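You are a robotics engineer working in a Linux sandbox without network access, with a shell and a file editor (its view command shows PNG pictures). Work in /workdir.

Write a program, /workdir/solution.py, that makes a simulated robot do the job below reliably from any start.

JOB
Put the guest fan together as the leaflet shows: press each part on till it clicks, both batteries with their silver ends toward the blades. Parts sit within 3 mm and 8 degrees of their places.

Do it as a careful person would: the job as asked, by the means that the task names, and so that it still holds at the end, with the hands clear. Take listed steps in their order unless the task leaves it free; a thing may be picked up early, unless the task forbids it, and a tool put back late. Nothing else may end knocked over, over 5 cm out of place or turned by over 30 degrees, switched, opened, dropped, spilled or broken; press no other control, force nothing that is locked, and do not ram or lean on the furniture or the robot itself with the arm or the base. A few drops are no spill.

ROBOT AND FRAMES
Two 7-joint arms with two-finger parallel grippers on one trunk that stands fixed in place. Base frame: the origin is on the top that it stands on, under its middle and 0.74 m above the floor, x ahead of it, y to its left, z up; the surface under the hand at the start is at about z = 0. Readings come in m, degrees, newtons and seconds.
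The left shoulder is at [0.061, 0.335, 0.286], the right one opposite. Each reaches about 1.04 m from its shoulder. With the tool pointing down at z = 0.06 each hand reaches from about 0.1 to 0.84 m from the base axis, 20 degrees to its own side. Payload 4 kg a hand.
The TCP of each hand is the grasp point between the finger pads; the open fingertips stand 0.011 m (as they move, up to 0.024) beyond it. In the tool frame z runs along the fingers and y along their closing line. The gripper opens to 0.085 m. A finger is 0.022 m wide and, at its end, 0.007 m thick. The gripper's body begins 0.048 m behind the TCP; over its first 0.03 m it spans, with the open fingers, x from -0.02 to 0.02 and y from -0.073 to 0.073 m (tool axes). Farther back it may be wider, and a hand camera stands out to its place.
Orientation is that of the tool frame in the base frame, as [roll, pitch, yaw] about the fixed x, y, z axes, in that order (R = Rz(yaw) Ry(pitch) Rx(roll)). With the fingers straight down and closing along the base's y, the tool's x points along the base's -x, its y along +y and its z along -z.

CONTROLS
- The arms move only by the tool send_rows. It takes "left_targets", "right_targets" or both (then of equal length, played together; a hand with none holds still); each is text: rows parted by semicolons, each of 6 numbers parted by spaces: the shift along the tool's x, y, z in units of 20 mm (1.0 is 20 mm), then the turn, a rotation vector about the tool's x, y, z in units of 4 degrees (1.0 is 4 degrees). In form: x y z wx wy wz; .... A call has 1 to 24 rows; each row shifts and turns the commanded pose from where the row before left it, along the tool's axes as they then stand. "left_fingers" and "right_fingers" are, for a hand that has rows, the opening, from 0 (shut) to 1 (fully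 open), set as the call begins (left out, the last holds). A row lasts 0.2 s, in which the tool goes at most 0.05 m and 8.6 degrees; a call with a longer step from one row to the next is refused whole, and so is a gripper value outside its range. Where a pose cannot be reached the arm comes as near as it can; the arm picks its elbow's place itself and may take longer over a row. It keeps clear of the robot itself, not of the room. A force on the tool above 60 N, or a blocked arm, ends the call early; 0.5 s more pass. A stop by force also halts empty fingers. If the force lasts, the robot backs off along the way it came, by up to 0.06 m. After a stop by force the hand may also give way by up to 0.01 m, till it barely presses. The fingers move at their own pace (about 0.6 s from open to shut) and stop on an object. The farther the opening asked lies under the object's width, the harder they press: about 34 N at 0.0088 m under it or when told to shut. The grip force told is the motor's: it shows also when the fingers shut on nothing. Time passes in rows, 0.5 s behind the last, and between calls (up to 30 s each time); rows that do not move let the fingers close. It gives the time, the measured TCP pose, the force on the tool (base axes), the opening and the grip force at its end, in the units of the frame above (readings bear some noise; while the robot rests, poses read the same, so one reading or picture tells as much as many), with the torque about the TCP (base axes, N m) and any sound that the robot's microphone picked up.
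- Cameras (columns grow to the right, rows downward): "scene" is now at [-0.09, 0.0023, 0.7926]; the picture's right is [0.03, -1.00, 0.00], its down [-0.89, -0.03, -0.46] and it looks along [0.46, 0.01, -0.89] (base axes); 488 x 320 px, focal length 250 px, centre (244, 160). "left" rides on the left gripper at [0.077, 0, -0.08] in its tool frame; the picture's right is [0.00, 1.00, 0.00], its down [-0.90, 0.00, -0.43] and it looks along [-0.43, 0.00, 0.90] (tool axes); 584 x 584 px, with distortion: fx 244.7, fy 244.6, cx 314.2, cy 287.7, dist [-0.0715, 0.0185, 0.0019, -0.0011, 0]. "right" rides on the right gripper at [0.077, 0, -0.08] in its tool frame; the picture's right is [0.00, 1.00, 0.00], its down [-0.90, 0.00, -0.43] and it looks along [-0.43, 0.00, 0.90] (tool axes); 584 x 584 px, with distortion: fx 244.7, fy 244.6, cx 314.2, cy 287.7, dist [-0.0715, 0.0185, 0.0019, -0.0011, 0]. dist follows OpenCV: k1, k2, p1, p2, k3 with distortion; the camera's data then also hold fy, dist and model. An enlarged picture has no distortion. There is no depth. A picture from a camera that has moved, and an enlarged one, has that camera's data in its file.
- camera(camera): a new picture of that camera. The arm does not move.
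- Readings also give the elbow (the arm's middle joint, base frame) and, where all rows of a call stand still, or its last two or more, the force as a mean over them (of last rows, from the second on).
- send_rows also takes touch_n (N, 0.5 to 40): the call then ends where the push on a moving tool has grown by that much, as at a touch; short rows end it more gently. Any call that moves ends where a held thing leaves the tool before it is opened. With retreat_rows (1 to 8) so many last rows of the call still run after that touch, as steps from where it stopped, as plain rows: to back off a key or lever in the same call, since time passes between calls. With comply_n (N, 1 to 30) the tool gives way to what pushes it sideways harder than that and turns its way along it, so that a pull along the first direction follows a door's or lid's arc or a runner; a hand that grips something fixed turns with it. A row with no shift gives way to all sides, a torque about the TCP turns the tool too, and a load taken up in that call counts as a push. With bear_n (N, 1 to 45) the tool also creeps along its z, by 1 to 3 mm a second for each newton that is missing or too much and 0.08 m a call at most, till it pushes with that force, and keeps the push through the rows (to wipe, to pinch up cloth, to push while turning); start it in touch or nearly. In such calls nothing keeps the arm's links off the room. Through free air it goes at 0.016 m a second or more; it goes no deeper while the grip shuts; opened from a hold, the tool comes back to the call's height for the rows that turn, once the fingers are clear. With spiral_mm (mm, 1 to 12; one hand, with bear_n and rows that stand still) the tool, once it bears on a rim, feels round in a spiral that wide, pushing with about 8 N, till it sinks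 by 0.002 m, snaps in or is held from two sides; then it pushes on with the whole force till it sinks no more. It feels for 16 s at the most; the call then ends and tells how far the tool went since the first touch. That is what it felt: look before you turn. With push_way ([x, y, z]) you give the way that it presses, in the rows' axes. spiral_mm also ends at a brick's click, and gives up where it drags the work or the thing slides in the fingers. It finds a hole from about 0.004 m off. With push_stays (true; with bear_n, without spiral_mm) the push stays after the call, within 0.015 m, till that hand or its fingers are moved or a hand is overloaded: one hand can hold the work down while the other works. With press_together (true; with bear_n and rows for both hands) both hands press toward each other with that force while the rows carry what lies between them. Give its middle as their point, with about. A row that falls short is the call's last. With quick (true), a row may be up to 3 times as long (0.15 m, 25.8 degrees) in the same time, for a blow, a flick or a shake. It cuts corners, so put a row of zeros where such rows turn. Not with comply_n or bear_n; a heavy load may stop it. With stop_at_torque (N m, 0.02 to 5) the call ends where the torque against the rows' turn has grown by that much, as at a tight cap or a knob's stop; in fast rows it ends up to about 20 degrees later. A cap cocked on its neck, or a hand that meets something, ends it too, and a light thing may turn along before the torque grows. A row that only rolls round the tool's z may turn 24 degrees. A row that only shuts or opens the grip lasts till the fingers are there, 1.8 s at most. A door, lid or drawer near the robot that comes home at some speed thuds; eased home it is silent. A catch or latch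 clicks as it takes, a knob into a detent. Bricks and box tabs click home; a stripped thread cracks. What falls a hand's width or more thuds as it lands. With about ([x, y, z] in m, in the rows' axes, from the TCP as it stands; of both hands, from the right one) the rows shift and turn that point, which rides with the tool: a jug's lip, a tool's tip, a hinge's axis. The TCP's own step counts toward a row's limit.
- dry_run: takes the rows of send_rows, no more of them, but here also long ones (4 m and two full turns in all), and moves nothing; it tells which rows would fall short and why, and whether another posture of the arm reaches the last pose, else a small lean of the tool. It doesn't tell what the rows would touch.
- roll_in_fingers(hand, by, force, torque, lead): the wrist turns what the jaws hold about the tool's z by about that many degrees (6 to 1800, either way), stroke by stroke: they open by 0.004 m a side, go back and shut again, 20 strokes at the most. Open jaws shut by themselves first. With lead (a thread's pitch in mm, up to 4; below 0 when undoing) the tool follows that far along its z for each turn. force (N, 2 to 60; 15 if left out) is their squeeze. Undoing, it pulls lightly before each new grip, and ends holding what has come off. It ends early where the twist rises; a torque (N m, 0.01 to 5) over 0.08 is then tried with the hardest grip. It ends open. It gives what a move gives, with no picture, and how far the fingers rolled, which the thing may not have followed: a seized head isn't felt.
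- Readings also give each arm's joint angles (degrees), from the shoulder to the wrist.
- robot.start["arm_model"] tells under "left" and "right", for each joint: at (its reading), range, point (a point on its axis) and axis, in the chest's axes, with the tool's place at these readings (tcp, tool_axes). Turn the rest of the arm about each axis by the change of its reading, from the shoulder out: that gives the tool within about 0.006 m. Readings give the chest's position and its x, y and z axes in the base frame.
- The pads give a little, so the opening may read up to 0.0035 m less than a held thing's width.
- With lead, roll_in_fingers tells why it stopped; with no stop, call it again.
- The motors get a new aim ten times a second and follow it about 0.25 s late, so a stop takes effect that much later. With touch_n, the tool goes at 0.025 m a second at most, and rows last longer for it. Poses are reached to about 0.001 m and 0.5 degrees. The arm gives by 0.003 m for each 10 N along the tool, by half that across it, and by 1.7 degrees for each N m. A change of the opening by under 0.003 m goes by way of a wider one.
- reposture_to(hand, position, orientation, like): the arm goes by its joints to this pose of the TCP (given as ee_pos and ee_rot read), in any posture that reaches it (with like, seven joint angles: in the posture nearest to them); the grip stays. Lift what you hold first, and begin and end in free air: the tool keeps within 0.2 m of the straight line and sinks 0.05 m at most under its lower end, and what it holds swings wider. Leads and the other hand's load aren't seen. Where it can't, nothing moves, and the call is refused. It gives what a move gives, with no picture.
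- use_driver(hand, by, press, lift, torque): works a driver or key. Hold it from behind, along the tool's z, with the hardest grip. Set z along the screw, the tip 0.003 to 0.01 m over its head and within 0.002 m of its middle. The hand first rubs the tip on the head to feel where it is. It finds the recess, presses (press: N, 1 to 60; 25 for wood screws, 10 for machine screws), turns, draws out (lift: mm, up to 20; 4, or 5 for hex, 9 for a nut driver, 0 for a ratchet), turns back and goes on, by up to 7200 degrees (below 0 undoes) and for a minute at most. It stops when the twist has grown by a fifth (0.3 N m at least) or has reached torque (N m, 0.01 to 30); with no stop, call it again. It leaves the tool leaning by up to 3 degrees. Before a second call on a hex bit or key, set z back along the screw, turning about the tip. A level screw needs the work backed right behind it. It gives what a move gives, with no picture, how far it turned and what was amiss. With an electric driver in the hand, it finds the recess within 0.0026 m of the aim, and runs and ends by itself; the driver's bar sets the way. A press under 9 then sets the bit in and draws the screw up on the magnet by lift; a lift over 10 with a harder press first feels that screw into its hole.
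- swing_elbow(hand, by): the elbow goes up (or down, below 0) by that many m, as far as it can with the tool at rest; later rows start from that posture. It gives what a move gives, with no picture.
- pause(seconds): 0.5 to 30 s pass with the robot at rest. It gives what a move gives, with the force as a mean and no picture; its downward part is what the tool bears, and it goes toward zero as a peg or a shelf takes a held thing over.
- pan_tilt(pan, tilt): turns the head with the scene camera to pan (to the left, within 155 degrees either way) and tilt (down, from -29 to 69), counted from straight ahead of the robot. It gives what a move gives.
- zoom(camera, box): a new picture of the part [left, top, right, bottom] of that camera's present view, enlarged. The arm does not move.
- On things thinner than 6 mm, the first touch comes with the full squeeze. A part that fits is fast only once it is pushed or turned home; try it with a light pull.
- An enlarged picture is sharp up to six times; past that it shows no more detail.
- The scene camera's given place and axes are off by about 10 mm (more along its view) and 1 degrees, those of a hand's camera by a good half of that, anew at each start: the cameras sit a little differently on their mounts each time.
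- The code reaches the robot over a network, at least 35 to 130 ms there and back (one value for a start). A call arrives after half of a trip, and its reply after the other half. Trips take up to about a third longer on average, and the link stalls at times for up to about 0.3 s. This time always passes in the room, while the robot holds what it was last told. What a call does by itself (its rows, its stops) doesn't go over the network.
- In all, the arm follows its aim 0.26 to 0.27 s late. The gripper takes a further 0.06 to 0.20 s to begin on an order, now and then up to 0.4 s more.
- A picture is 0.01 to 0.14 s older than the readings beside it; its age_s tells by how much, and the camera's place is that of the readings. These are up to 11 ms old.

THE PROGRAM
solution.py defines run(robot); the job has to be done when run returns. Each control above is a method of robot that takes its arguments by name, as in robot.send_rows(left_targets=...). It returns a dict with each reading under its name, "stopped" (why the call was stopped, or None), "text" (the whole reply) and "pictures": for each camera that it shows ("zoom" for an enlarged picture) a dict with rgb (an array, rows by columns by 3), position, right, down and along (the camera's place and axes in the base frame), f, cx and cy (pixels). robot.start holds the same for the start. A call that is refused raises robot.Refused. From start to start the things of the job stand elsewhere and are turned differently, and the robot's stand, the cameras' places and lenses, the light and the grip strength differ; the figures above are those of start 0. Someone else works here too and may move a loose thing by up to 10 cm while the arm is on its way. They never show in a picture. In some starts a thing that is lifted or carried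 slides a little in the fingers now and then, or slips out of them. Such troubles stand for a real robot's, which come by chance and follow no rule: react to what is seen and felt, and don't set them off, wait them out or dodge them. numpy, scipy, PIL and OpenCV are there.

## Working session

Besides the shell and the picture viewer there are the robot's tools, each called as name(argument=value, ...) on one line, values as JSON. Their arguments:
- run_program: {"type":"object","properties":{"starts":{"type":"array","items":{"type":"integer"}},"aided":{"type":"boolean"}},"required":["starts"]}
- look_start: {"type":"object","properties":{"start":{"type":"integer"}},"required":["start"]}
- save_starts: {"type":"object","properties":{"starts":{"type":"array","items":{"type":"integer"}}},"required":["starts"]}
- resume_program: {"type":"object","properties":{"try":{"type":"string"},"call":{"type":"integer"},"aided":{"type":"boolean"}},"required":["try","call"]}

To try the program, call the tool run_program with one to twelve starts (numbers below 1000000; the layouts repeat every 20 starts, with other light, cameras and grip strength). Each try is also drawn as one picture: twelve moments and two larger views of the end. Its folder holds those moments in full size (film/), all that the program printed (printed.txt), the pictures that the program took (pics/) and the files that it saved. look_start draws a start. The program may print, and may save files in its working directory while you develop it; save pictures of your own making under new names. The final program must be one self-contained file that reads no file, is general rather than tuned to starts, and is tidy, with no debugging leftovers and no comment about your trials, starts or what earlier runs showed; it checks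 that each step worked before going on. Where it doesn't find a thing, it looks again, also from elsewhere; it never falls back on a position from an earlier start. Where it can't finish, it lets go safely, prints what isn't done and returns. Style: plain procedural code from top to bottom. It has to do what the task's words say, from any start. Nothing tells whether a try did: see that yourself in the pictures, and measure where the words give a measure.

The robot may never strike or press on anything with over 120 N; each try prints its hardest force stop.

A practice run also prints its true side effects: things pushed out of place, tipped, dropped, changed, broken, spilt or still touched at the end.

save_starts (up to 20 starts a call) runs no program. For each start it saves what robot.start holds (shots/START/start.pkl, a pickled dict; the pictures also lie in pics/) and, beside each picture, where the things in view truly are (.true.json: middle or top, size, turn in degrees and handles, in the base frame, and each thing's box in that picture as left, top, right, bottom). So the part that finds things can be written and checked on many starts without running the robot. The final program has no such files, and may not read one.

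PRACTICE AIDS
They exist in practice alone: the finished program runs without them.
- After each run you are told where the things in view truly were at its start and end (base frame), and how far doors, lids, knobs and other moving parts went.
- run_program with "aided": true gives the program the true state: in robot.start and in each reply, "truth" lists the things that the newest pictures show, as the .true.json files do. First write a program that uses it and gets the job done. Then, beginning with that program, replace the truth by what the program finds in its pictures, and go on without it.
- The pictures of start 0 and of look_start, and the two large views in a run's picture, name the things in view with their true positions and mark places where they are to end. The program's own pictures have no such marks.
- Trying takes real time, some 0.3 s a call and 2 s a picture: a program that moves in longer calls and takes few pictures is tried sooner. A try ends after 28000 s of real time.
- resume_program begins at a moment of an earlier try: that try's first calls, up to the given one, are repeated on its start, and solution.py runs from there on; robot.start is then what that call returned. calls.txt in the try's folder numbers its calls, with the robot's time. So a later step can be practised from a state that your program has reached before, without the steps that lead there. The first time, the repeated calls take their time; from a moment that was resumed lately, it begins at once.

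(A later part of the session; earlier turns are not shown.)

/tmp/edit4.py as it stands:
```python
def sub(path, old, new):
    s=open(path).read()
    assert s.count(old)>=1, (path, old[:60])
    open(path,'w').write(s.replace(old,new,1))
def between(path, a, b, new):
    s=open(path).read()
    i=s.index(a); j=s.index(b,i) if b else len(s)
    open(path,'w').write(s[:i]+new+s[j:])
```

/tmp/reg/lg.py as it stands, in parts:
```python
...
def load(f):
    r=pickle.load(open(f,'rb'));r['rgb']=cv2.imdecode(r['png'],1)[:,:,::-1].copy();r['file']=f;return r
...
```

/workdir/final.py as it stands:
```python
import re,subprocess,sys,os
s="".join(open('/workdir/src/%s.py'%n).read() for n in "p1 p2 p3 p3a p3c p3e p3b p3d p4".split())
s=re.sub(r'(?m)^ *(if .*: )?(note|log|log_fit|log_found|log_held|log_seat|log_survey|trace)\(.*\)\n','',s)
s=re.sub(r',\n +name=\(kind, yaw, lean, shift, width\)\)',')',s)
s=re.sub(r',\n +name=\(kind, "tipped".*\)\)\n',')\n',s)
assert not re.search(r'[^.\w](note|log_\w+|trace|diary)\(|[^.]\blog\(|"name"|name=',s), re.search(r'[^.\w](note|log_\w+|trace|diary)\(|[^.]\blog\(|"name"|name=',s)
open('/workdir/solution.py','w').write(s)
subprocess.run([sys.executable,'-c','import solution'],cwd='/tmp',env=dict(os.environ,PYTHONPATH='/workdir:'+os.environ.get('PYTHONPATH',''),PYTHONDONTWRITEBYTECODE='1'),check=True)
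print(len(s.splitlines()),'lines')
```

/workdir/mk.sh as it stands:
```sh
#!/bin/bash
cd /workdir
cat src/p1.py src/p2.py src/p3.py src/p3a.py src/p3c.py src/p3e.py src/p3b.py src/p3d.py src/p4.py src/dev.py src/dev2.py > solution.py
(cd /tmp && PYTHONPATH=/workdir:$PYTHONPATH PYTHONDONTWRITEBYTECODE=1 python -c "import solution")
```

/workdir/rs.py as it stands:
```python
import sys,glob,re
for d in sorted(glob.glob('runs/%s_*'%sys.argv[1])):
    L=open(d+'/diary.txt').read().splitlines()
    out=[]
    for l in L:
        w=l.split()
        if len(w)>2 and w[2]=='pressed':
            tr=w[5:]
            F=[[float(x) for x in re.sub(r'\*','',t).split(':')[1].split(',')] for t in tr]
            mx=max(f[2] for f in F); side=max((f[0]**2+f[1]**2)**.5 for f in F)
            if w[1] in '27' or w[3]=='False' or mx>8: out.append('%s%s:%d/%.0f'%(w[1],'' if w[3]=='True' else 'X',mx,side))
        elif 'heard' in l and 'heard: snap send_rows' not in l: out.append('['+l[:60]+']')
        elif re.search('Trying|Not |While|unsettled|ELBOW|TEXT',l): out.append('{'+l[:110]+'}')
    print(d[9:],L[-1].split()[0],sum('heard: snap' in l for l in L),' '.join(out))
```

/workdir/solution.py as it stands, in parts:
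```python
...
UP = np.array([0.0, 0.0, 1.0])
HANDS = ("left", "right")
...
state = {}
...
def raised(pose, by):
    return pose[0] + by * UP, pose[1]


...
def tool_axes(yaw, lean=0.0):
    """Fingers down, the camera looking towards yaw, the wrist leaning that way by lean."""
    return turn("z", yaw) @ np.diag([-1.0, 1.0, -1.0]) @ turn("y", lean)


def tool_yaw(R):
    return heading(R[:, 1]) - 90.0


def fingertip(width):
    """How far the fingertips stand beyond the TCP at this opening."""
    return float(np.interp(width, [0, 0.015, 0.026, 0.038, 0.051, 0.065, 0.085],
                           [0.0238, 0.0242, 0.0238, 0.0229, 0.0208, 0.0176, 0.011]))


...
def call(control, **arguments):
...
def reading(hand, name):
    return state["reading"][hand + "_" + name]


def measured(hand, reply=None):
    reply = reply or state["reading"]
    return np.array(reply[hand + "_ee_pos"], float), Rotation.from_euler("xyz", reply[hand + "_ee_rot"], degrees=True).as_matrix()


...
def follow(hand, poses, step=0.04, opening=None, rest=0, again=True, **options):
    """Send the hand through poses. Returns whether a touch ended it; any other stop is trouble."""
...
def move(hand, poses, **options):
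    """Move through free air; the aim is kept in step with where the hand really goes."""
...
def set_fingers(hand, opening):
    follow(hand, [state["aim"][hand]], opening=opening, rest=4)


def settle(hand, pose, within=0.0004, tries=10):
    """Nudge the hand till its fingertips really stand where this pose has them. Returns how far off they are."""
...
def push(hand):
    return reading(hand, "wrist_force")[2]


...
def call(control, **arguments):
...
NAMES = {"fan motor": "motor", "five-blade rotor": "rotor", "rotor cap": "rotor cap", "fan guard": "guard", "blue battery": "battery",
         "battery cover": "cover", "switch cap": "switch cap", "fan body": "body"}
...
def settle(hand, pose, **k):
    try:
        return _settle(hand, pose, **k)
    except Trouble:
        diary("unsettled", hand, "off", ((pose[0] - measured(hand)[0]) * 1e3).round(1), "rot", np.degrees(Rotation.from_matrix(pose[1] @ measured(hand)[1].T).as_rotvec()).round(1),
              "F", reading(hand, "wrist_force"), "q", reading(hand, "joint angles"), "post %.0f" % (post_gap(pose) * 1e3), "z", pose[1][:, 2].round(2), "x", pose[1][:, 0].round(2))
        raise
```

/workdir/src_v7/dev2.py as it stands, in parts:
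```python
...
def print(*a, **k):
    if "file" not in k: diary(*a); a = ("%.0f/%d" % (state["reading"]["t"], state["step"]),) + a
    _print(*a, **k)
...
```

run_program(starts=[231,232,233,234,235,236,237,238,239,240,242,245], aided=true)

```text
start 231: the program ran to its end; ended at 547 s after 388 calls; force stops 0; side effects: none; picture: runs/062_start231/film.png
truly, at the start (base frame, m): fan body middle [0.329, 0.083, 0.013], turned 179.0 degrees; fan motor middle [0.526, 0.184, 0.015], turned -133.0 degrees; five-blade rotor middle [0.303, 0.432, 0.016], turned -90.0 degrees; rotor cap middle [0.197, 0.354, 0.006], turned 26.0 degrees; fan guard middle [0.449, 0.439, 0.021], turned 56.0 degrees; blue battery middle [0.502, -0.031, 0.007], turned 11.0 degrees; blue battery middle [0.285, -0.263, 0.012], turned -58.0 degrees; battery cover middle [0.283, -0.143, 0.014], turned 115.0 degrees; switch cap middle [0.19, -0.081, 0.006], turned -43.0 degrees; fan head tray middle [0.371, 0.395, 0.006], turned -90.0 degrees; fan handle tray middle [0.347, -0.188, 0.006], turned -87.0 degrees; guest fan leaflet middle [0.662, 0.171, 0.133], turned -91.0 degrees
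truly, at the end (base frame, m): fan body middle [0.322, 0.087, 0.013], turned 179.0 degrees; fan motor middle [0.394, 0.086, 0.019], turned -165.0 degrees; five-blade rotor middle [0.394, 0.083, 0.032], turned -100.0 degrees; fan guard middle [0.394, 0.086, 0.037], turned 98.0 degrees; battery cover middle [0.26, 0.089, 0.021], turned 179.0 degrees; switch cap middle [0.33, 0.087, 0.018], turned -9.0 degrees
547/8 The fan is put together.

start 232: the program ran to its end; ended at 770 s after 526 calls; force stops 0; side effects: none; picture: runs/062_start232/film.png
truly, at the start (base frame, m): fan body middle [0.196, 0.035, 0.013], turned 5.0 degrees; fan motor middle [0.197, 0.21, 0.02], turned 64.0 degrees; five-blade rotor middle [0.252, 0.293, 0.016], turned -91.0 degrees; rotor cap middle [0.285, 0.122, 0.006], turned -71.0 degrees; fan guard middle [0.38, 0.273, 0.021], turned -16.0 degrees; blue battery middle [0.343, -0.325, 0.012], turned -159.0 degrees; blue battery middle [0.333, -0.235, 0.012], turned 7.0 degrees; battery cover middle [0.186, -0.328, 0.012], turned 89.0 degrees; switch cap middle [0.275, -0.261, 0.011], turned -170.0 degrees; fan head tray middle [0.319, 0.254, 0.006], turned -91.0 degrees; guest fan leaflet middle [0.581, -0.087, 0.133], turned -89.0 degrees; fan handle tray middle [0.32, -0.318, 0.006], turned -88.0 degrees
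truly, at the end (base frame, m): fan body middle [0.187, 0.036, 0.013], turned 5.0 degrees; fan motor middle [0.114, 0.03, 0.019], turned 68.0 degrees; five-blade rotor middle [0.117, 0.028, 0.032], turned -47.0 degrees; rotor cap middle [0.114, 0.03, 0.044], turned 38.0 degrees; fan guard middle [0.114, 0.03, 0.037], turned 70.0 degrees; battery cover middle [0.248, 0.041, 0.021], turned -176.0 degrees
265/3 Trying again: the guard is no longer where it was
770/8 The fan is put together.

start 233: the program ran to its end; ended at 601 s after 445 calls; force stops 0; side effects: none; picture: runs/062_start233/film.png
truly, at the start (base frame, m): fan body middle [0.29, -0.011, 0.013], turned -82.0 degrees; fan motor middle [0.186, 0.108, 0.015], turned 176.0 degrees; five-blade rotor middle [0.216, 0.373, 0.016], turned 42.0 degrees; fan guard middle [0.356, 0.343, 0.021], turned 12.0 degrees; blue battery middle [0.413, -0.091, 0.007], turned -24.0 degrees; blue battery middle [0.194, -0.291, 0.012], turned 100.0 degrees; battery cover middle [0.34, -0.338, 0.014], turned 88.0 degrees; switch cap middle [0.192, -0.057, 0.006], turned 179.0 degrees; guest fan leaflet middle [0.606, 0.077, 0.133], turned -94.0 degrees; fan head tray middle [0.302, 0.314, 0.006], turned -90.0 degrees; fan handle tray middle [0.31, -0.31, 0.006], turned -84.0 degrees
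truly, at the end (base frame, m): fan body middle [0.287, -0.009, 0.013], turned -81.0 degrees; fan motor middle [0.276, 0.062, 0.019], turned -101.0 degrees; five-blade rotor middle [0.279, 0.061, 0.032], turned -21.0 degrees; fan guard middle [0.276, 0.062, 0.037], turned -39.0 degrees; blue battery middle [0.293, -0.042, 0.02], turned -81.0 degrees; battery cover middle [0.297, -0.071, 0.021], turned 99.0 degrees; switch cap middle [0.286, -0.001, 0.018], turned -117.0 degrees
601/8 The fan is put together.

start 234: the program ran to its end; ended at 616 s after 458 calls; force stops 0; side effects: none; picture: runs/062_start234/film.png
truly, at the start (base frame, m): fan body middle [0.385, -0.004, 0.013], turned -52.0 degrees; fan motor middle [0.365, 0.355, 0.02], turned -70.0 degrees; five-blade rotor middle [0.278, 0.309, 0.016], turned -83.0 degrees; rotor cap middle [0.221, 0.012, 0.006], turned 65.0 degrees; fan guard middle [0.401, 0.245, 0.021], turned 95.0 degrees; blue battery middle [0.228, -0.299, 0.012], turned 17.0 degrees; blue battery middle [0.201, -0.049, 0.007], turned -136.0 degrees; battery cover middle [0.369, -0.414, 0.014], turned 124.0 degrees; switch cap middle [0.393, -0.301, 0.011], turned -35.0 degrees; fan head tray middle [0.35, 0.28, 0.006], turned -83.0 degrees; guest fan leaflet middle [0.652, -0.02, 0.133], turned -94.0 degrees; fan handle tray middle [0.331, -0.342, 0.006], turned -111.0 degrees
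truly, at the end (base frame, m): fan body middle [0.385, -0.009, 0.013], turned -52.0 degrees; fan motor middle [0.341, 0.048, 0.019], turned -122.0 degrees; five-blade rotor middle [0.339, 0.046, 0.032], turned -120.0 degrees; rotor cap middle [0.341, 0.048, 0.044], turned -12.0 degrees; fan guard middle [0.341, 0.048, 0.037], turned 55.0 degrees; blue battery middle [0.406, -0.035, 0.02], turned -52.0 degrees; battery cover middle [0.424, -0.058, 0.021], turned 128.0 degrees; switch cap middle [0.38, -0.002, 0.018], turned 155.0 degrees
208/2 Trying again: the rotor cap is no longer where it was
616/8 The fan is put together.

start 235: the program ran to its end; ended at 612 s after 428 calls; force stops 0; side effects: none; picture: runs/062_start235/film.png
truly, at the start (base frame, m): fan body middle [0.251, 0.058, 0.013], turned -80.0 degrees; fan motor middle [0.282, 0.266, 0.02], turned 172.0 degrees; five-blade rotor middle [0.249, 0.373, 0.016], turned -89.0 degrees; rotor cap middle [0.276, 0.309, 0.011], turned 86.0 degrees; fan guard middle [0.392, 0.293, 0.021], turned 26.0 degrees; blue battery middle [0.25, -0.238, 0.012], turned -8.0 degrees; blue battery middle [0.137, -0.191, 0.007], turned 77.0 degrees; battery cover middle [0.395, -0.237, 0.014], turned 136.0 degrees; switch cap middle [0.168, -0.32, 0.006], turned -83.0 degrees; fan head tray middle [0.318, 0.337, 0.006], turned -89.0 degrees; guest fan leaflet middle [0.615, 0.047, 0.133], turned -91.0 degrees; fan handle tray middle [0.321, -0.225, 0.006], turned -90.0 degrees
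truly, at the end (base frame, m): fan body middle [0.25, 0.053, 0.013], turned -81.0 degrees; fan motor middle [0.239, 0.125, 0.019], turned -90.0 degrees; five-blade rotor middle [0.241, 0.122, 0.032], turned -58.0 degrees; rotor cap middle [0.239, 0.124, 0.045], turned 170.0 degrees; fan guard middle [0.239, 0.125, 0.037], turned 65.0 degrees; battery cover middle [0.26, -0.008, 0.021], turned 99.0 degrees
612/8 The fan is put together.

start 236: the program ran to its end; ended at 516 s after 387 calls; force stops 0; side effects: none; picture: runs/062_start236/film.png
truly, at the start (base frame, m): fan body middle [0.334, 0.065, 0.013], turned -95.0 degrees; fan motor middle [0.214, 0.171, 0.015], turned -100.0 degrees; five-blade rotor middle [0.274, 0.295, 0.016], turned 96.0 degrees; rotor cap middle [0.435, 0.109, 0.006], turned 178.0 degrees; fan guard middle [0.415, 0.322, 0.021], turned 11.0 degrees; blue battery middle [0.504, -0.006, 0.007], turned -47.0 degrees; blue battery middle [0.229, -0.087, 0.007], turned 9.0 degrees; battery cover middle [0.403, -0.214, 0.014], turned -87.0 degrees; switch cap middle [0.26, -0.311, 0.011], turned -164.0 degrees; fan handle tray middle [0.334, -0.237, 0.006], turned -87.0 degrees; fan head tray middle [0.338, 0.342, 0.006], turned -87.0 degrees; guest fan leaflet middle [0.655, 0.07, 0.133], turned -85.0 degrees
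truly, at the end (base frame, m): fan body middle [0.332, 0.068, 0.013], turned -96.0 degrees; five-blade rotor middle [0.336, 0.14, 0.032], turned 172.0 degrees; rotor cap middle [0.339, 0.14, 0.044], turned -84.0 degrees; fan guard middle [0.339, 0.14, 0.037], turned -25.0 degrees; blue battery middle [0.323, -0.022, 0.02], turned -96.0 degrees; battery cover middle [0.326, 0.006, 0.021], turned -96.0 degrees
516/8 The fan is put together.

start 237: the program ran to its end; ended at 611 s after 417 calls; force stops 0; side effects: none; picture: runs/062_start237/film.png
truly, at the start (base frame, m): fan body middle [0.324, 0.049, 0.013], turned -88.0 degrees; fan motor middle [0.121, 0.099, 0.015], turned 146.0 degrees; five-blade rotor middle [0.252, 0.334, 0.016], turned -44.0 degrees; rotor cap middle [0.178, 0.181, 0.006], turned -60.0 degrees; fan guard middle [0.39, 0.356, 0.021], turned -94.0 degrees; blue battery middle [0.421, -0.234, 0.012], turned 54.0 degrees; blue battery middle [0.146, -0.195, 0.007], turned -9.0 degrees; battery cover middle [0.126, -0.057, 0.009], turned -145.0 degrees; switch cap middle [0.385, -0.346, 0.011], turned -138.0 degrees; guest fan leaflet middle [0.59, -0.005, 0.133], turned -91.0 degrees; fan handle tray middle [0.329, -0.242, 0.006], turned -90.0 degrees; fan head tray middle [0.325, 0.35, 0.006], turned -94.0 degrees
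truly, at the end (base frame, m): fan body middle [0.325, 0.052, 0.013], turned -88.0 degrees; five-blade rotor middle [0.326, 0.124, 0.032], turned -10.0 degrees; rotor cap middle [0.323, 0.125, 0.044], turned 16.0 degrees; fan guard middle [0.323, 0.125, 0.037], turned -138.0 degrees; blue battery middle [0.328, -0.038, 0.02], turned -89.0 degrees; battery cover middle [0.327, -0.01, 0.021], turned -89.0 degrees
611/8 The fan is put together.

start 238: the program ran to its end; ended at 575 s after 394 calls; force stops 0; side effects: none; picture: runs/062_start238/film.png
truly, at the start (base frame, m): fan body middle [0.356, 0.031, 0.013], turned -89.0 degrees; fan motor middle [0.459, 0.227, 0.02], turned 80.0 degrees; five-blade rotor middle [0.217, 0.09, 0.011], turned 82.0 degrees; rotor cap middle [0.22, 0.178, 0.006], turned 20.0 degrees; fan guard middle [0.439, 0.347, 0.021], turned 9.0 degrees; blue battery middle [0.252, -0.036, 0.007], turned -30.0 degrees; blue battery middle [0.433, -0.208, 0.012], turned -99.0 degrees; battery cover middle [0.394, -0.335, 0.014], turned -58.0 degrees; switch cap middle [0.275, -0.396, 0.011], turned 91.0 degrees; fan handle tray middle [0.332, -0.288, 0.006], turned -84.0 degrees; guest fan leaflet middle [0.659, 0.016, 0.133], turned -91.0 degrees; fan head tray middle [0.376, 0.298, 0.006], turned -91.0 degrees
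truly, at the end (base frame, m): fan body middle [0.355, 0.025, 0.013], turned -89.0 degrees; fan motor middle [0.354, 0.098, 0.019], turned 156.0 degrees; five-blade rotor middle [0.351, 0.098, 0.032], turned 164.0 degrees; rotor cap middle [0.354, 0.098, 0.044], turned 97.0 degrees; fan guard middle [0.354, 0.098, 0.037], turned -35.0 degrees; blue battery middle [0.356, -0.008, 0.019], turned -88.0 degrees; blue battery middle [0.357, -0.065, 0.02], turned -89.0 degrees; battery cover middle [0.357, -0.037, 0.021], turned 91.0 degrees
575/8 The fan is put together.

start 239: the program ran to its end; ended at 569 s after 417 calls; force stops 0; side effects: none; picture: runs/062_start239/film.png
truly, at the start (base frame, m): fan body middle [0.358, -0.04, 0.013], turned -90.0 degrees; fan motor middle [0.355, 0.147, 0.02], turned -14.0 degrees; five-blade rotor middle [0.263, 0.276, 0.016], turned 162.0 degrees; rotor cap middle [0.231, -0.043, 0.006], turned 11.0 degrees; fan guard middle [0.412, 0.251, 0.021], turned -91.0 degrees; blue battery middle [0.456, -0.017, 0.007], turned 177.0 degrees; blue battery middle [0.255, -0.117, 0.007], turned -138.0 degrees; battery cover middle [0.464, -0.36, 0.014], turned 64.0 degrees; switch cap middle [0.39, -0.317, 0.011], turned 88.0 degrees; fan head tray middle [0.347, 0.242, 0.006], turned -91.0 degrees; fan handle tray middle [0.377, -0.322, 0.006], turned -93.0 degrees; guest fan leaflet middle [0.637, 0.092, 0.133], turned -90.0 degrees
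truly, at the end (base frame, m): fan body middle [0.356, -0.041, 0.013], turned -90.0 degrees; fan motor middle [0.356, 0.031, 0.019], turned 0.0 degrees; five-blade rotor middle [0.356, 0.028, 0.032], turned -111.0 degrees; rotor cap middle [0.356, 0.031, 0.044], turned 101.0 degrees; fan guard middle [0.356, 0.031, 0.037], turned -16.0 degrees; blue battery middle [0.355, -0.132, 0.02], turned -90.0 degrees; blue battery middle [0.356, -0.075, 0.02], turned -91.0 degrees; battery cover middle [0.356, -0.103, 0.021], turned 90.0 degrees; switch cap middle [0.356, -0.033, 0.018], turned -120.0 degrees
569/8 The fan is put together.

start 240: the program ran to its end; ended at 667 s after 468 calls; force stops 0; side effects: none; picture: runs/062_start240/film.png
truly, at the start (base frame, m): fan body middle [0.274, 0.043, 0.013], turned -12.0 degrees; fan motor middle [0.2, 0.162, 0.015], turned -36.0 degrees; five-blade rotor middle [0.301, 0.343, 0.016], turned -105.0 degrees; rotor cap middle [0.451, 0.094, 0.006], turned 92.0 degrees; fan guard middle [0.436, 0.305, 0.021], turned -90.0 degrees; blue battery middle [0.36, -0.285, 0.012], turned -111.0 degrees; blue battery middle [0.466, -0.041, 0.007], turned -99.0 degrees; battery cover middle [0.31, -0.097, 0.009], turned -30.0 degrees; switch cap middle [0.46, -0.112, 0.006], turned 24.0 degrees; fan head tray middle [0.371, 0.295, 0.006], turned -90.0 degrees; guest fan leaflet middle [0.626, -0.012, 0.133], turned -91.0 degrees; fan handle tray middle [0.335, -0.306, 0.006], turned -92.0 degrees
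truly, at the end (base frame, m): fan body middle [0.265, 0.044, 0.013], turned -11.0 degrees; fan motor middle [0.193, 0.058, 0.019], turned -47.0 degrees; five-blade rotor middle [0.194, 0.055, 0.032], turned -80.0 degrees; rotor cap middle [0.193, 0.058, 0.044], turned 66.0 degrees; fan guard middle [0.193, 0.058, 0.037], turned -161.0 degrees; blue battery middle [0.353, 0.026, 0.02], turned -11.0 degrees; blue battery middle [0.297, 0.037, 0.02], turned -11.0 degrees; battery cover middle [0.325, 0.032, 0.021], turned -11.0 degrees; switch cap middle [0.256, 0.045, 0.018], turned 43.0 degrees
317/4 Trying again: the battery has slid in the fingers
524/7 Trying again: the switch cap is no longer where it was
667/8 The fan is put together.

start 242: the program ran to its end; ended at 619 s after 451 calls; force stops 0; side effects: none; picture: runs/062_start242/film.png
truly, at the start (base frame, m): fan body middle [0.246, -0.062, 0.013], turned -18.0 degrees; fan motor middle [0.196, 0.06, 0.015], turned 146.0 degrees; five-blade rotor middle [0.218, 0.323, 0.016], turned -105.0 degrees; rotor cap middle [0.455, 0.269, 0.006], turned 112.0 degrees; fan guard middle [0.342, 0.296, 0.021], turned -90.0 degrees; blue battery middle [0.217, -0.292, 0.012], turned -152.0 degrees; blue battery middle [0.213, -0.336, 0.012], turned 7.0 degrees; battery cover middle [0.368, -0.227, 0.014], turned 39.0 degrees; switch cap middle [0.307, -0.301, 0.011], turned 65.0 degrees; guest fan leaflet middle [0.602, -0.03, 0.133], turned -93.0 degrees; fan handle tray middle [0.312, -0.286, 0.006], turned -89.0 degrees; fan head tray middle [0.277, 0.286, 0.006], turned -90.0 degrees
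truly, at the end (base frame, m): fan body middle [0.243, -0.061, 0.013], turned -18.0 degrees; fan motor middle [0.174, -0.039, 0.019], turned 145.0 degrees; five-blade rotor middle [0.175, -0.042, 0.032], turned -75.0 degrees; rotor cap middle [0.174, -0.039, 0.044], turned -176.0 degrees; fan guard middle [0.174, -0.039, 0.037], turned 26.0 degrees; battery cover middle [0.302, -0.08, 0.021], turned 162.0 degrees; switch cap middle [0.235, -0.058, 0.018], turned 173.0 degrees
619/8 The fan is put together.

start 245: the program ran to its end; ended at 610 s after 432 calls; force stops 0; side effects: none; picture: runs/062_start245/film.png
truly, at the start (base frame, m): fan body middle [0.196, 0.05, 0.013], turned -90.0 degrees; fan motor middle [0.2, 0.393, 0.02], turned 119.0 degrees; five-blade rotor middle [0.38, 0.182, 0.011], turned -151.0 degrees; rotor cap middle [0.147, 0.352, 0.006], turned -138.0 degrees; fan guard middle [0.303, 0.395, 0.021], turned -163.0 degrees; blue battery middle [0.416, 0.018, 0.007], turned 47.0 degrees; blue battery middle [0.348, -0.138, 0.012], turned 50.0 degrees; battery cover middle [0.419, -0.215, 0.014], turned 76.0 degrees; switch cap middle [0.294, -0.3, 0.011], turned -71.0 degrees; guest fan leaflet middle [0.597, 0.061, 0.133], turned -93.0 degrees; fan handle tray middle [0.312, -0.226, 0.006], turned -91.0 degrees; fan head tray middle [0.321, 0.345, 0.006], turned -90.0 degrees
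truly, at the end (base frame, m): fan body middle [0.197, 0.051, 0.013], turned -89.0 degrees; fan motor middle [0.196, 0.124, 0.019], turned 136.0 degrees; five-blade rotor middle [0.198, 0.121, 0.032], turned -49.0 degrees; rotor cap middle [0.196, 0.124, 0.044], turned -32.0 degrees; fan guard middle [0.196, 0.124, 0.037], turned 108.0 degrees; blue battery middle [0.198, 0.018, 0.02], turned -89.0 degrees; blue battery middle [0.199, -0.039, 0.02], turned -89.0 degrees; battery cover middle [0.198, -0.011, 0.021], turned 91.0 degrees
610/8 The fan is put together.
```

```bash
cd /workdir && python rs.py 062 && grep -E "^[0-9]+ [123] (heard|pressed|set|seat|held)" runs/062_start235/diary.txt | cut -c1-260
```

```text
start231 547 8 2:12/1 7:7/1
start232 770 8 2:8/1 {265 3 Trying again: the guard is no longer where it was} {494 6 TEXT send_rows left hand out of reach, approached as far as the arm can: row 5 (row 5: the arm would mee} {495 6 TEXT send_rows left hand out of reach, approached as far as the arm can: row 1 (row 1: the arm would mee} {496 6 TEXT send_rows left hand out of reach, approached as far as the arm can: row 1 (row 1: the arm would mee} {509 6 TEXT send_rows left hand out of reach, approached as far as the arm can: row 4 (row 4: the arm would mee} {510 6 TEXT send_rows left hand out of reach, approached as far as the arm can: row 1 (row 1: the arm would mee} {511 6 TEXT send_rows left hand out of reach, approached as far as the arm can: row 1 (row 1: the arm would mee} {512 6 TEXT send_rows left hand out of reach, approached as far as the arm can: row 1 (row 1: the arm would mee} {513 6 TEXT send_rows left hand out of reach, approached as far as the arm can: row 1 (row 1: the arm would mee} {514 6 TEXT send_rows left hand out of reach, approached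 as far as the arm can: row 1 (row 1: the arm would mee} 6X:10/2 7:16/2
start233 601 8 2:10/2 7:14/2
start234 616 8 {208 2 Trying again: the rotor cap is no longer where it was} 2:13/1 7:9/1
start235 612 8 2:1/1 2X:15/2 7:9/2
start236 516 8 2:8/2 7:9/1
start237 611 8 2:10/1 6X:13/2 6X:9/1 7:13/2
start238 575 8 2:9/2 7:20/2
start239 569 8 2:10/2 7:11/2
start240 667 8 2:13/2 {317 4 Trying again: the battery has slid in the fingers} {524 7 Trying again: the switch cap is no longer where it was} 7:13/1
start242 619 8 2:11/1 6X:8/1 6X:11/2 7:20/3
start245 610 8 2:10/1 6X:9/1 6X:10/2 7:14/1
143 1 held rotor 0.64 [0.8 0.  0.1 0.1] T[ 1.6 -0.2 -0.1] yaw-143 tilt1 w24.1
149 1 held rotor 0.65 [ 0.7  0.   0.2 -0.1] T[ 1.  -0.1  0.2] yaw-143 tilt1 w24.1
152 1 seat 0.84 [0.2 0.3] yaw-0.0 T[-0.8 -0.4 -0. ] yaw0 tilt0 T[-1.  -0.6 -0. ] yaw0 tilt0
152 1 held rotor 0.68 [ 0.7  0.   0.3 -0.1] T[ 1.3 -0.   0.5] yaw-144 tilt1 w24.1
157 1 set rotor 3.9 [-0.6, 0.0, -1.1]
172 1 heard: snap send_rows [0, 2]
174 1 pressed True right 1.4:-0,-0,2 0.4:-2,-1,1* 0.4:0,1,1*
190 2 held rotor cap 0.89 [ 0.4  0.2 -0.  -0.4] T[ 0.7 -1.  -0.6] yaw87 tilt0 w20.4
197 2 held rotor cap 0.77 [ 0.5  0.2 -0.1  0.1] T[ 1.4  0.1 -0.1] yaw86 tilt1 w20.4
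202 2 seat 0.77 [-0.2  0. ] yaw0.2 T[-0.5  0.7 -0. ] yaw-0 tilt0 T[-0.4  0.7 -0. ] yaw-0 tilt0
202 2 held rotor cap 0.81 [ 0.6  0.2 -0.1  0. ] T[ 1.4  0.2 -0.5] yaw86 tilt0 w20.4
206 2 set rotor cap 1.5 [0.1, 0.4, -0.3]
208 2 heard: snap send_rows [0, 0]
218 2 pressed True right 1.2:-1,1,1* 1.2:-1,1,1*
244 2 pressed False right 1.1:-0,-0,3 1.1:-0,-0,2 0.9:0,0,5 0.8:-0,-1,6 0.7:0,-1,9 0.7:1,-0,8 0.3:2,-1,9 0.3:1,0,10 0.3:1,1,11 0.3:-0,-1,11 0.2:0,-1,13 0.2:1,-2,13 0.1:-0,-0,15 0.7:1,1,3
259 3 held guard 0.78 [ 0.5 -0.1 -0.4 -0.3] T[ 0.9 -0.6 -0.9] yaw26 tilt0 w34.8
264 3 held guard 0.78 [ 0.5 -0.1 -0.4 -0.3] T[ 1.1 -0.5 -0.1] yaw26 tilt0 w34.8
270 3 seat 0.00 [0. 0.] yaw-0.0 T[-0.5  0.9 -0. ] yaw-0 tilt0 T[-0.5  0.9 -0. ] yaw-0 tilt0
270 3 held guard 0.79 [ 0.5 -0.1 -0.4 -0.2] T[ 1.  -0.  -0.1] yaw26 tilt1 w34.8
281 3 heard: snap send_rows [-1, 3]
281 3 pressed True right 0.8:0,-0,2 0.2:-0,1,3* 0.2:-0,1,3*
```

```bash
cd /workdir && cat > capz.py <<'EOF'
import sys,glob,pickle,re
for d in sorted(sum((glob.glob('runs/%s_*'%a) for a in sys.argv[1:]),[])):
    out={}
    for f in sorted(glob.glob(d+'/log*_body.pkl')):
        r=pickle.load(open(f,'rb'))
        if r['step'] in (2,3) and r['truth']:
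            for t in r['truth']:
                if t['name'] in('rotor cap','five-blade rotor','fan motor') and t['centre'][2]<0.05 and (r['step']==3 or t['name']!='rotor cap'):
                    out[(r['step'],t['name'][-5:])]=(t['centre'][2],t['foot_top_z'],t['tilt'])
    print(d[5:],' '.join('%d%s %.1f/%s'%(k[0],k[1],v[0]*1e3,v[2]) for k,v in sorted(out.items())))
EOF
python capz.py 062 055; awk '$2>203 && $2<219' runs/062_start235/calls.txt
```

```text
055_start204 2motor 19.0/0 2rotor 32.0/0 3motor 19.0/0 3r cap 44.0/0 3rotor 32.0/0
055_start205 2motor 19.0/0 2rotor 32.0/0 3motor 19.0/0 3r cap 44.0/0 3rotor 32.0/0
055_start206 2motor 19.0/0 2rotor 32.0/0 3motor 19.0/0 3r cap 44.0/0 3rotor 32.0/0
055_start207 2motor 19.0/0 2rotor 32.0/0 3motor 19.0/0 3r cap 44.0/0 3rotor 32.0/0
055_start208 2motor 19.0/0 2rotor 32.0/0 3motor 19.0/0 3r cap 44.0/0 3rotor 32.0/0
055_start209 2motor 19.0/0 2rotor 32.0/0 3motor 19.0/0 3r cap 44.0/0 3rotor 32.0/0
062_start231 2motor 19.0/0 2rotor 32.0/0 3motor 19.0/0 3r cap 44.0/0 3rotor 32.0/0
062_start232 2motor 19.0/0 2rotor 32.0/0 3motor 19.0/0 3r cap 44.0/0 3rotor 32.0/0
062_start233 2motor 19.0/0 2rotor 32.0/0 3motor 19.0/0 3r cap 44.0/0 3rotor 32.0/0
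062_start234 2motor 19.0/0 2rotor 32.0/0 3motor 19.0/0 3r cap 44.0/0 3rotor 32.0/0
062_start235 2motor 19.0/0 2rotor 32.0/0 3motor 19.0/0 3r cap 45.0/0 3rotor 32.0/0
062_start236 2motor 19.0/0 2rotor 32.0/0 3motor 19.0/0 3r cap 44.0/0 3rotor 32.0/0
062_start237 2motor 19.0/0 2rotor 32.0/0 3motor 19.0/0 3r cap 44.0/0 3rotor 32.0/0
062_start238 2motor 19.0/0 2rotor 32.0/0 3motor 19.0/0 3r cap 44.0/0 3rotor 32.0/0
062_start239 2motor 19.0/0 2rotor 32.0/0 3motor 19.0/0 3r cap 44.0/0 3rotor 32.0/0
062_start240 2motor 19.0/0 2rotor 32.0/0 3motor 19.0/0 3r cap 44.0/0 3rotor 32.0/0
062_start242 2motor 19.0/0 2rotor 32.0/0 3motor 19.0/0 3r cap 44.0/0 3rotor 32.0/0
062_start245 2motor 19.0/0 2rotor 32.0/0 3motor 19.0/0 3r cap 44.0/0 3rotor 32.0/0
156 203.1 s send_rows
157 205.7 s send_rows
158 207.5 s send_rows
159 208.9 s send_rows
160 209.7 s send_rows
161 211.2 s send_rows
162 213.0 s send_rows
163 213.8 s send_rows
164 214.6 s send_rows
165 218.3 s send_rows
```

```bash
cd /workdir && awk '$2>241 && $2<250' runs/062_start235/calls.txt; sed -n 1,8p src/x17.py; cat > src/x18.py <<'EOF'

def run(robot):
    state.update(robot=robot, reading=robot.start, parked=dict.fromkeys(HANDS, False), mounts={}, held=None,
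                 table_middle=0.0, leaflet=None, body=None, things=[], hints={}, last_place=np.zeros(3),
                 step=2, clicked=False, came_loose=False, failed=[], mistaken=[])
    state["aim"] = {hand: measured(hand) for hand in HANDS}
    hand = min(HANDS, key=lambda h: measured(h)[0][2])
    def zs():
        call("camera", camera=hand)
        return [(NAMES[t["name"]], t["centre"], t["tilt"]) for t in state["truth"] if NAMES.get(t["name"]) in ("motor", "rotor", "rotor cap")]
    move(hand, [raised(state["aim"][hand], 0.03)], step=0.01, opening=0.033, rest=3)
    now = zs(); print("before", now)
    c = [np.array(p) for k, p, _ in now if k == "rotor cap"][0]
    tool = (c + (fingertip(0.021) - 0.003) * UP, tool_axes(tool_yaw(state["aim"][hand][1])))
    move(hand, [raised(tool, 0.02)], step=0.01); move(hand, [tool], step=0.004); settle(hand, tool)
    set_fingers(hand, 0.0)
    out = []
    for _ in range(14):
        follow(hand, [raised(state["aim"][hand], 0.0007)], rest=4)
        out.append("%.1f:%.1f" % ((measured(hand)[0][2] - tool[0][2]) * 1e3, push(hand)))
    print("pull", " ".join(out), zs(), state["came_loose"])
EOF
./mk.sh && cat src/x18.py >> solution.py
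```

```text
178 241.7 s send_rows
179 243.8 s send_rows
180 245.4 s send_rows
181 249.2 s send_rows
182 249.3 s zoom

def boot(robot):
    state.update(robot=robot, reading=robot.start, parked=dict.fromkeys(HANDS, False), mounts={}, held=None, table_middle=0.0, leaflet=None,
                 body=(np.zeros(3), np.eye(3)), things=[], hints={}, last_place=np.zeros(3), step=2, clicked=False, came_loose=False, failed=[], mistaken=[])
    state["aim"] = {hand: measured(hand) for hand in HANDS}
    return min(HANDS, key=lambda h: measured(h)[0][2])
def FF(hand):
    u = unit((SHOULDER[hand] - measured(hand)[0]) * [1, 1, 0]); F = np.array(reading(hand, "wrist_force"))
```

resume_program(try="062_start235", call=180, aided=true)

```text
start 235: the program ran to its end; ended at 277 s after 23 calls; force stops 0; side effects: guest fan nose is still touched; picture: runs/063_start235/film.png
truly, at the start (base frame, m): fan body middle [0.251, 0.058, 0.013], turned -80.0 degrees; fan motor middle [0.282, 0.266, 0.02], turned 172.0 degrees; five-blade rotor middle [0.249, 0.373, 0.016], turned -89.0 degrees; rotor cap middle [0.276, 0.309, 0.011], turned 86.0 degrees; fan guard middle [0.392, 0.293, 0.021], turned 26.0 degrees; blue battery middle [0.25, -0.238, 0.012], turned -8.0 degrees; blue battery middle [0.137, -0.191, 0.007], turned 77.0 degrees; battery cover middle [0.395, -0.237, 0.014], turned 136.0 degrees; switch cap middle [0.168, -0.32, 0.006], turned -83.0 degrees; fan head tray middle [0.318, 0.337, 0.006], turned -89.0 degrees; guest fan leaflet middle [0.615, 0.047, 0.133], turned -91.0 degrees; fan handle tray middle [0.321, -0.225, 0.006], turned -90.0 degrees
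truly, at the end (base frame, m): fan body middle [0.252, 0.057, 0.021], turned -81.0 degrees; fan motor middle [0.241, 0.128, 0.028], turned -89.0 degrees; five-blade rotor middle [0.242, 0.126, 0.042], turned -58.0 degrees; rotor cap middle [0.241, 0.128, 0.053], turned 170.0 degrees; fan guard middle [0.392, 0.293, 0.021], turned 26.0 degrees; blue battery middle [0.25, -0.238, 0.012], turned -8.0 degrees; blue battery middle [0.137, -0.191, 0.007], turned 77.0 degrees; battery cover middle [0.395, -0.237, 0.014], turned 136.0 degrees; switch cap middle [0.168, -0.32, 0.006], turned -83.0 degrees; fan head tray middle [0.318, 0.337, 0.006], turned -89.0 degrees; fan handle tray middle [0.321, -0.225, 0.006], turned -90.0 degrees; guest fan leaflet middle [0.615, 0.047, 0.133], turned -91.0 degrees
246/2 before [('motor', [0.24, 0.128, 0.019], 0), ('rotor', [0.242, 0.125, 0.032], 0), ('rotor cap', [0.24, 0.128, 0.044], 0)]
277/2 pull 0.1:0.6 0.8:-0.5 1.4:-1.5 2.1:-1.0 2.7:-0.8 3.3:-2.0 4.4:-1.5 5.2:-1.7 5.5:-0.9 6.4:-1.0 6.9:0.7 7.5:-1.4 8.2:-1.6 8.9:-1.1 [('motor', [0.241, 0.128, 0.028], 1), ('rotor', [0.242, 0.126, 0.042], 1), ('rotor cap', [0.241, 0.128, 0.053], 1)] False
```

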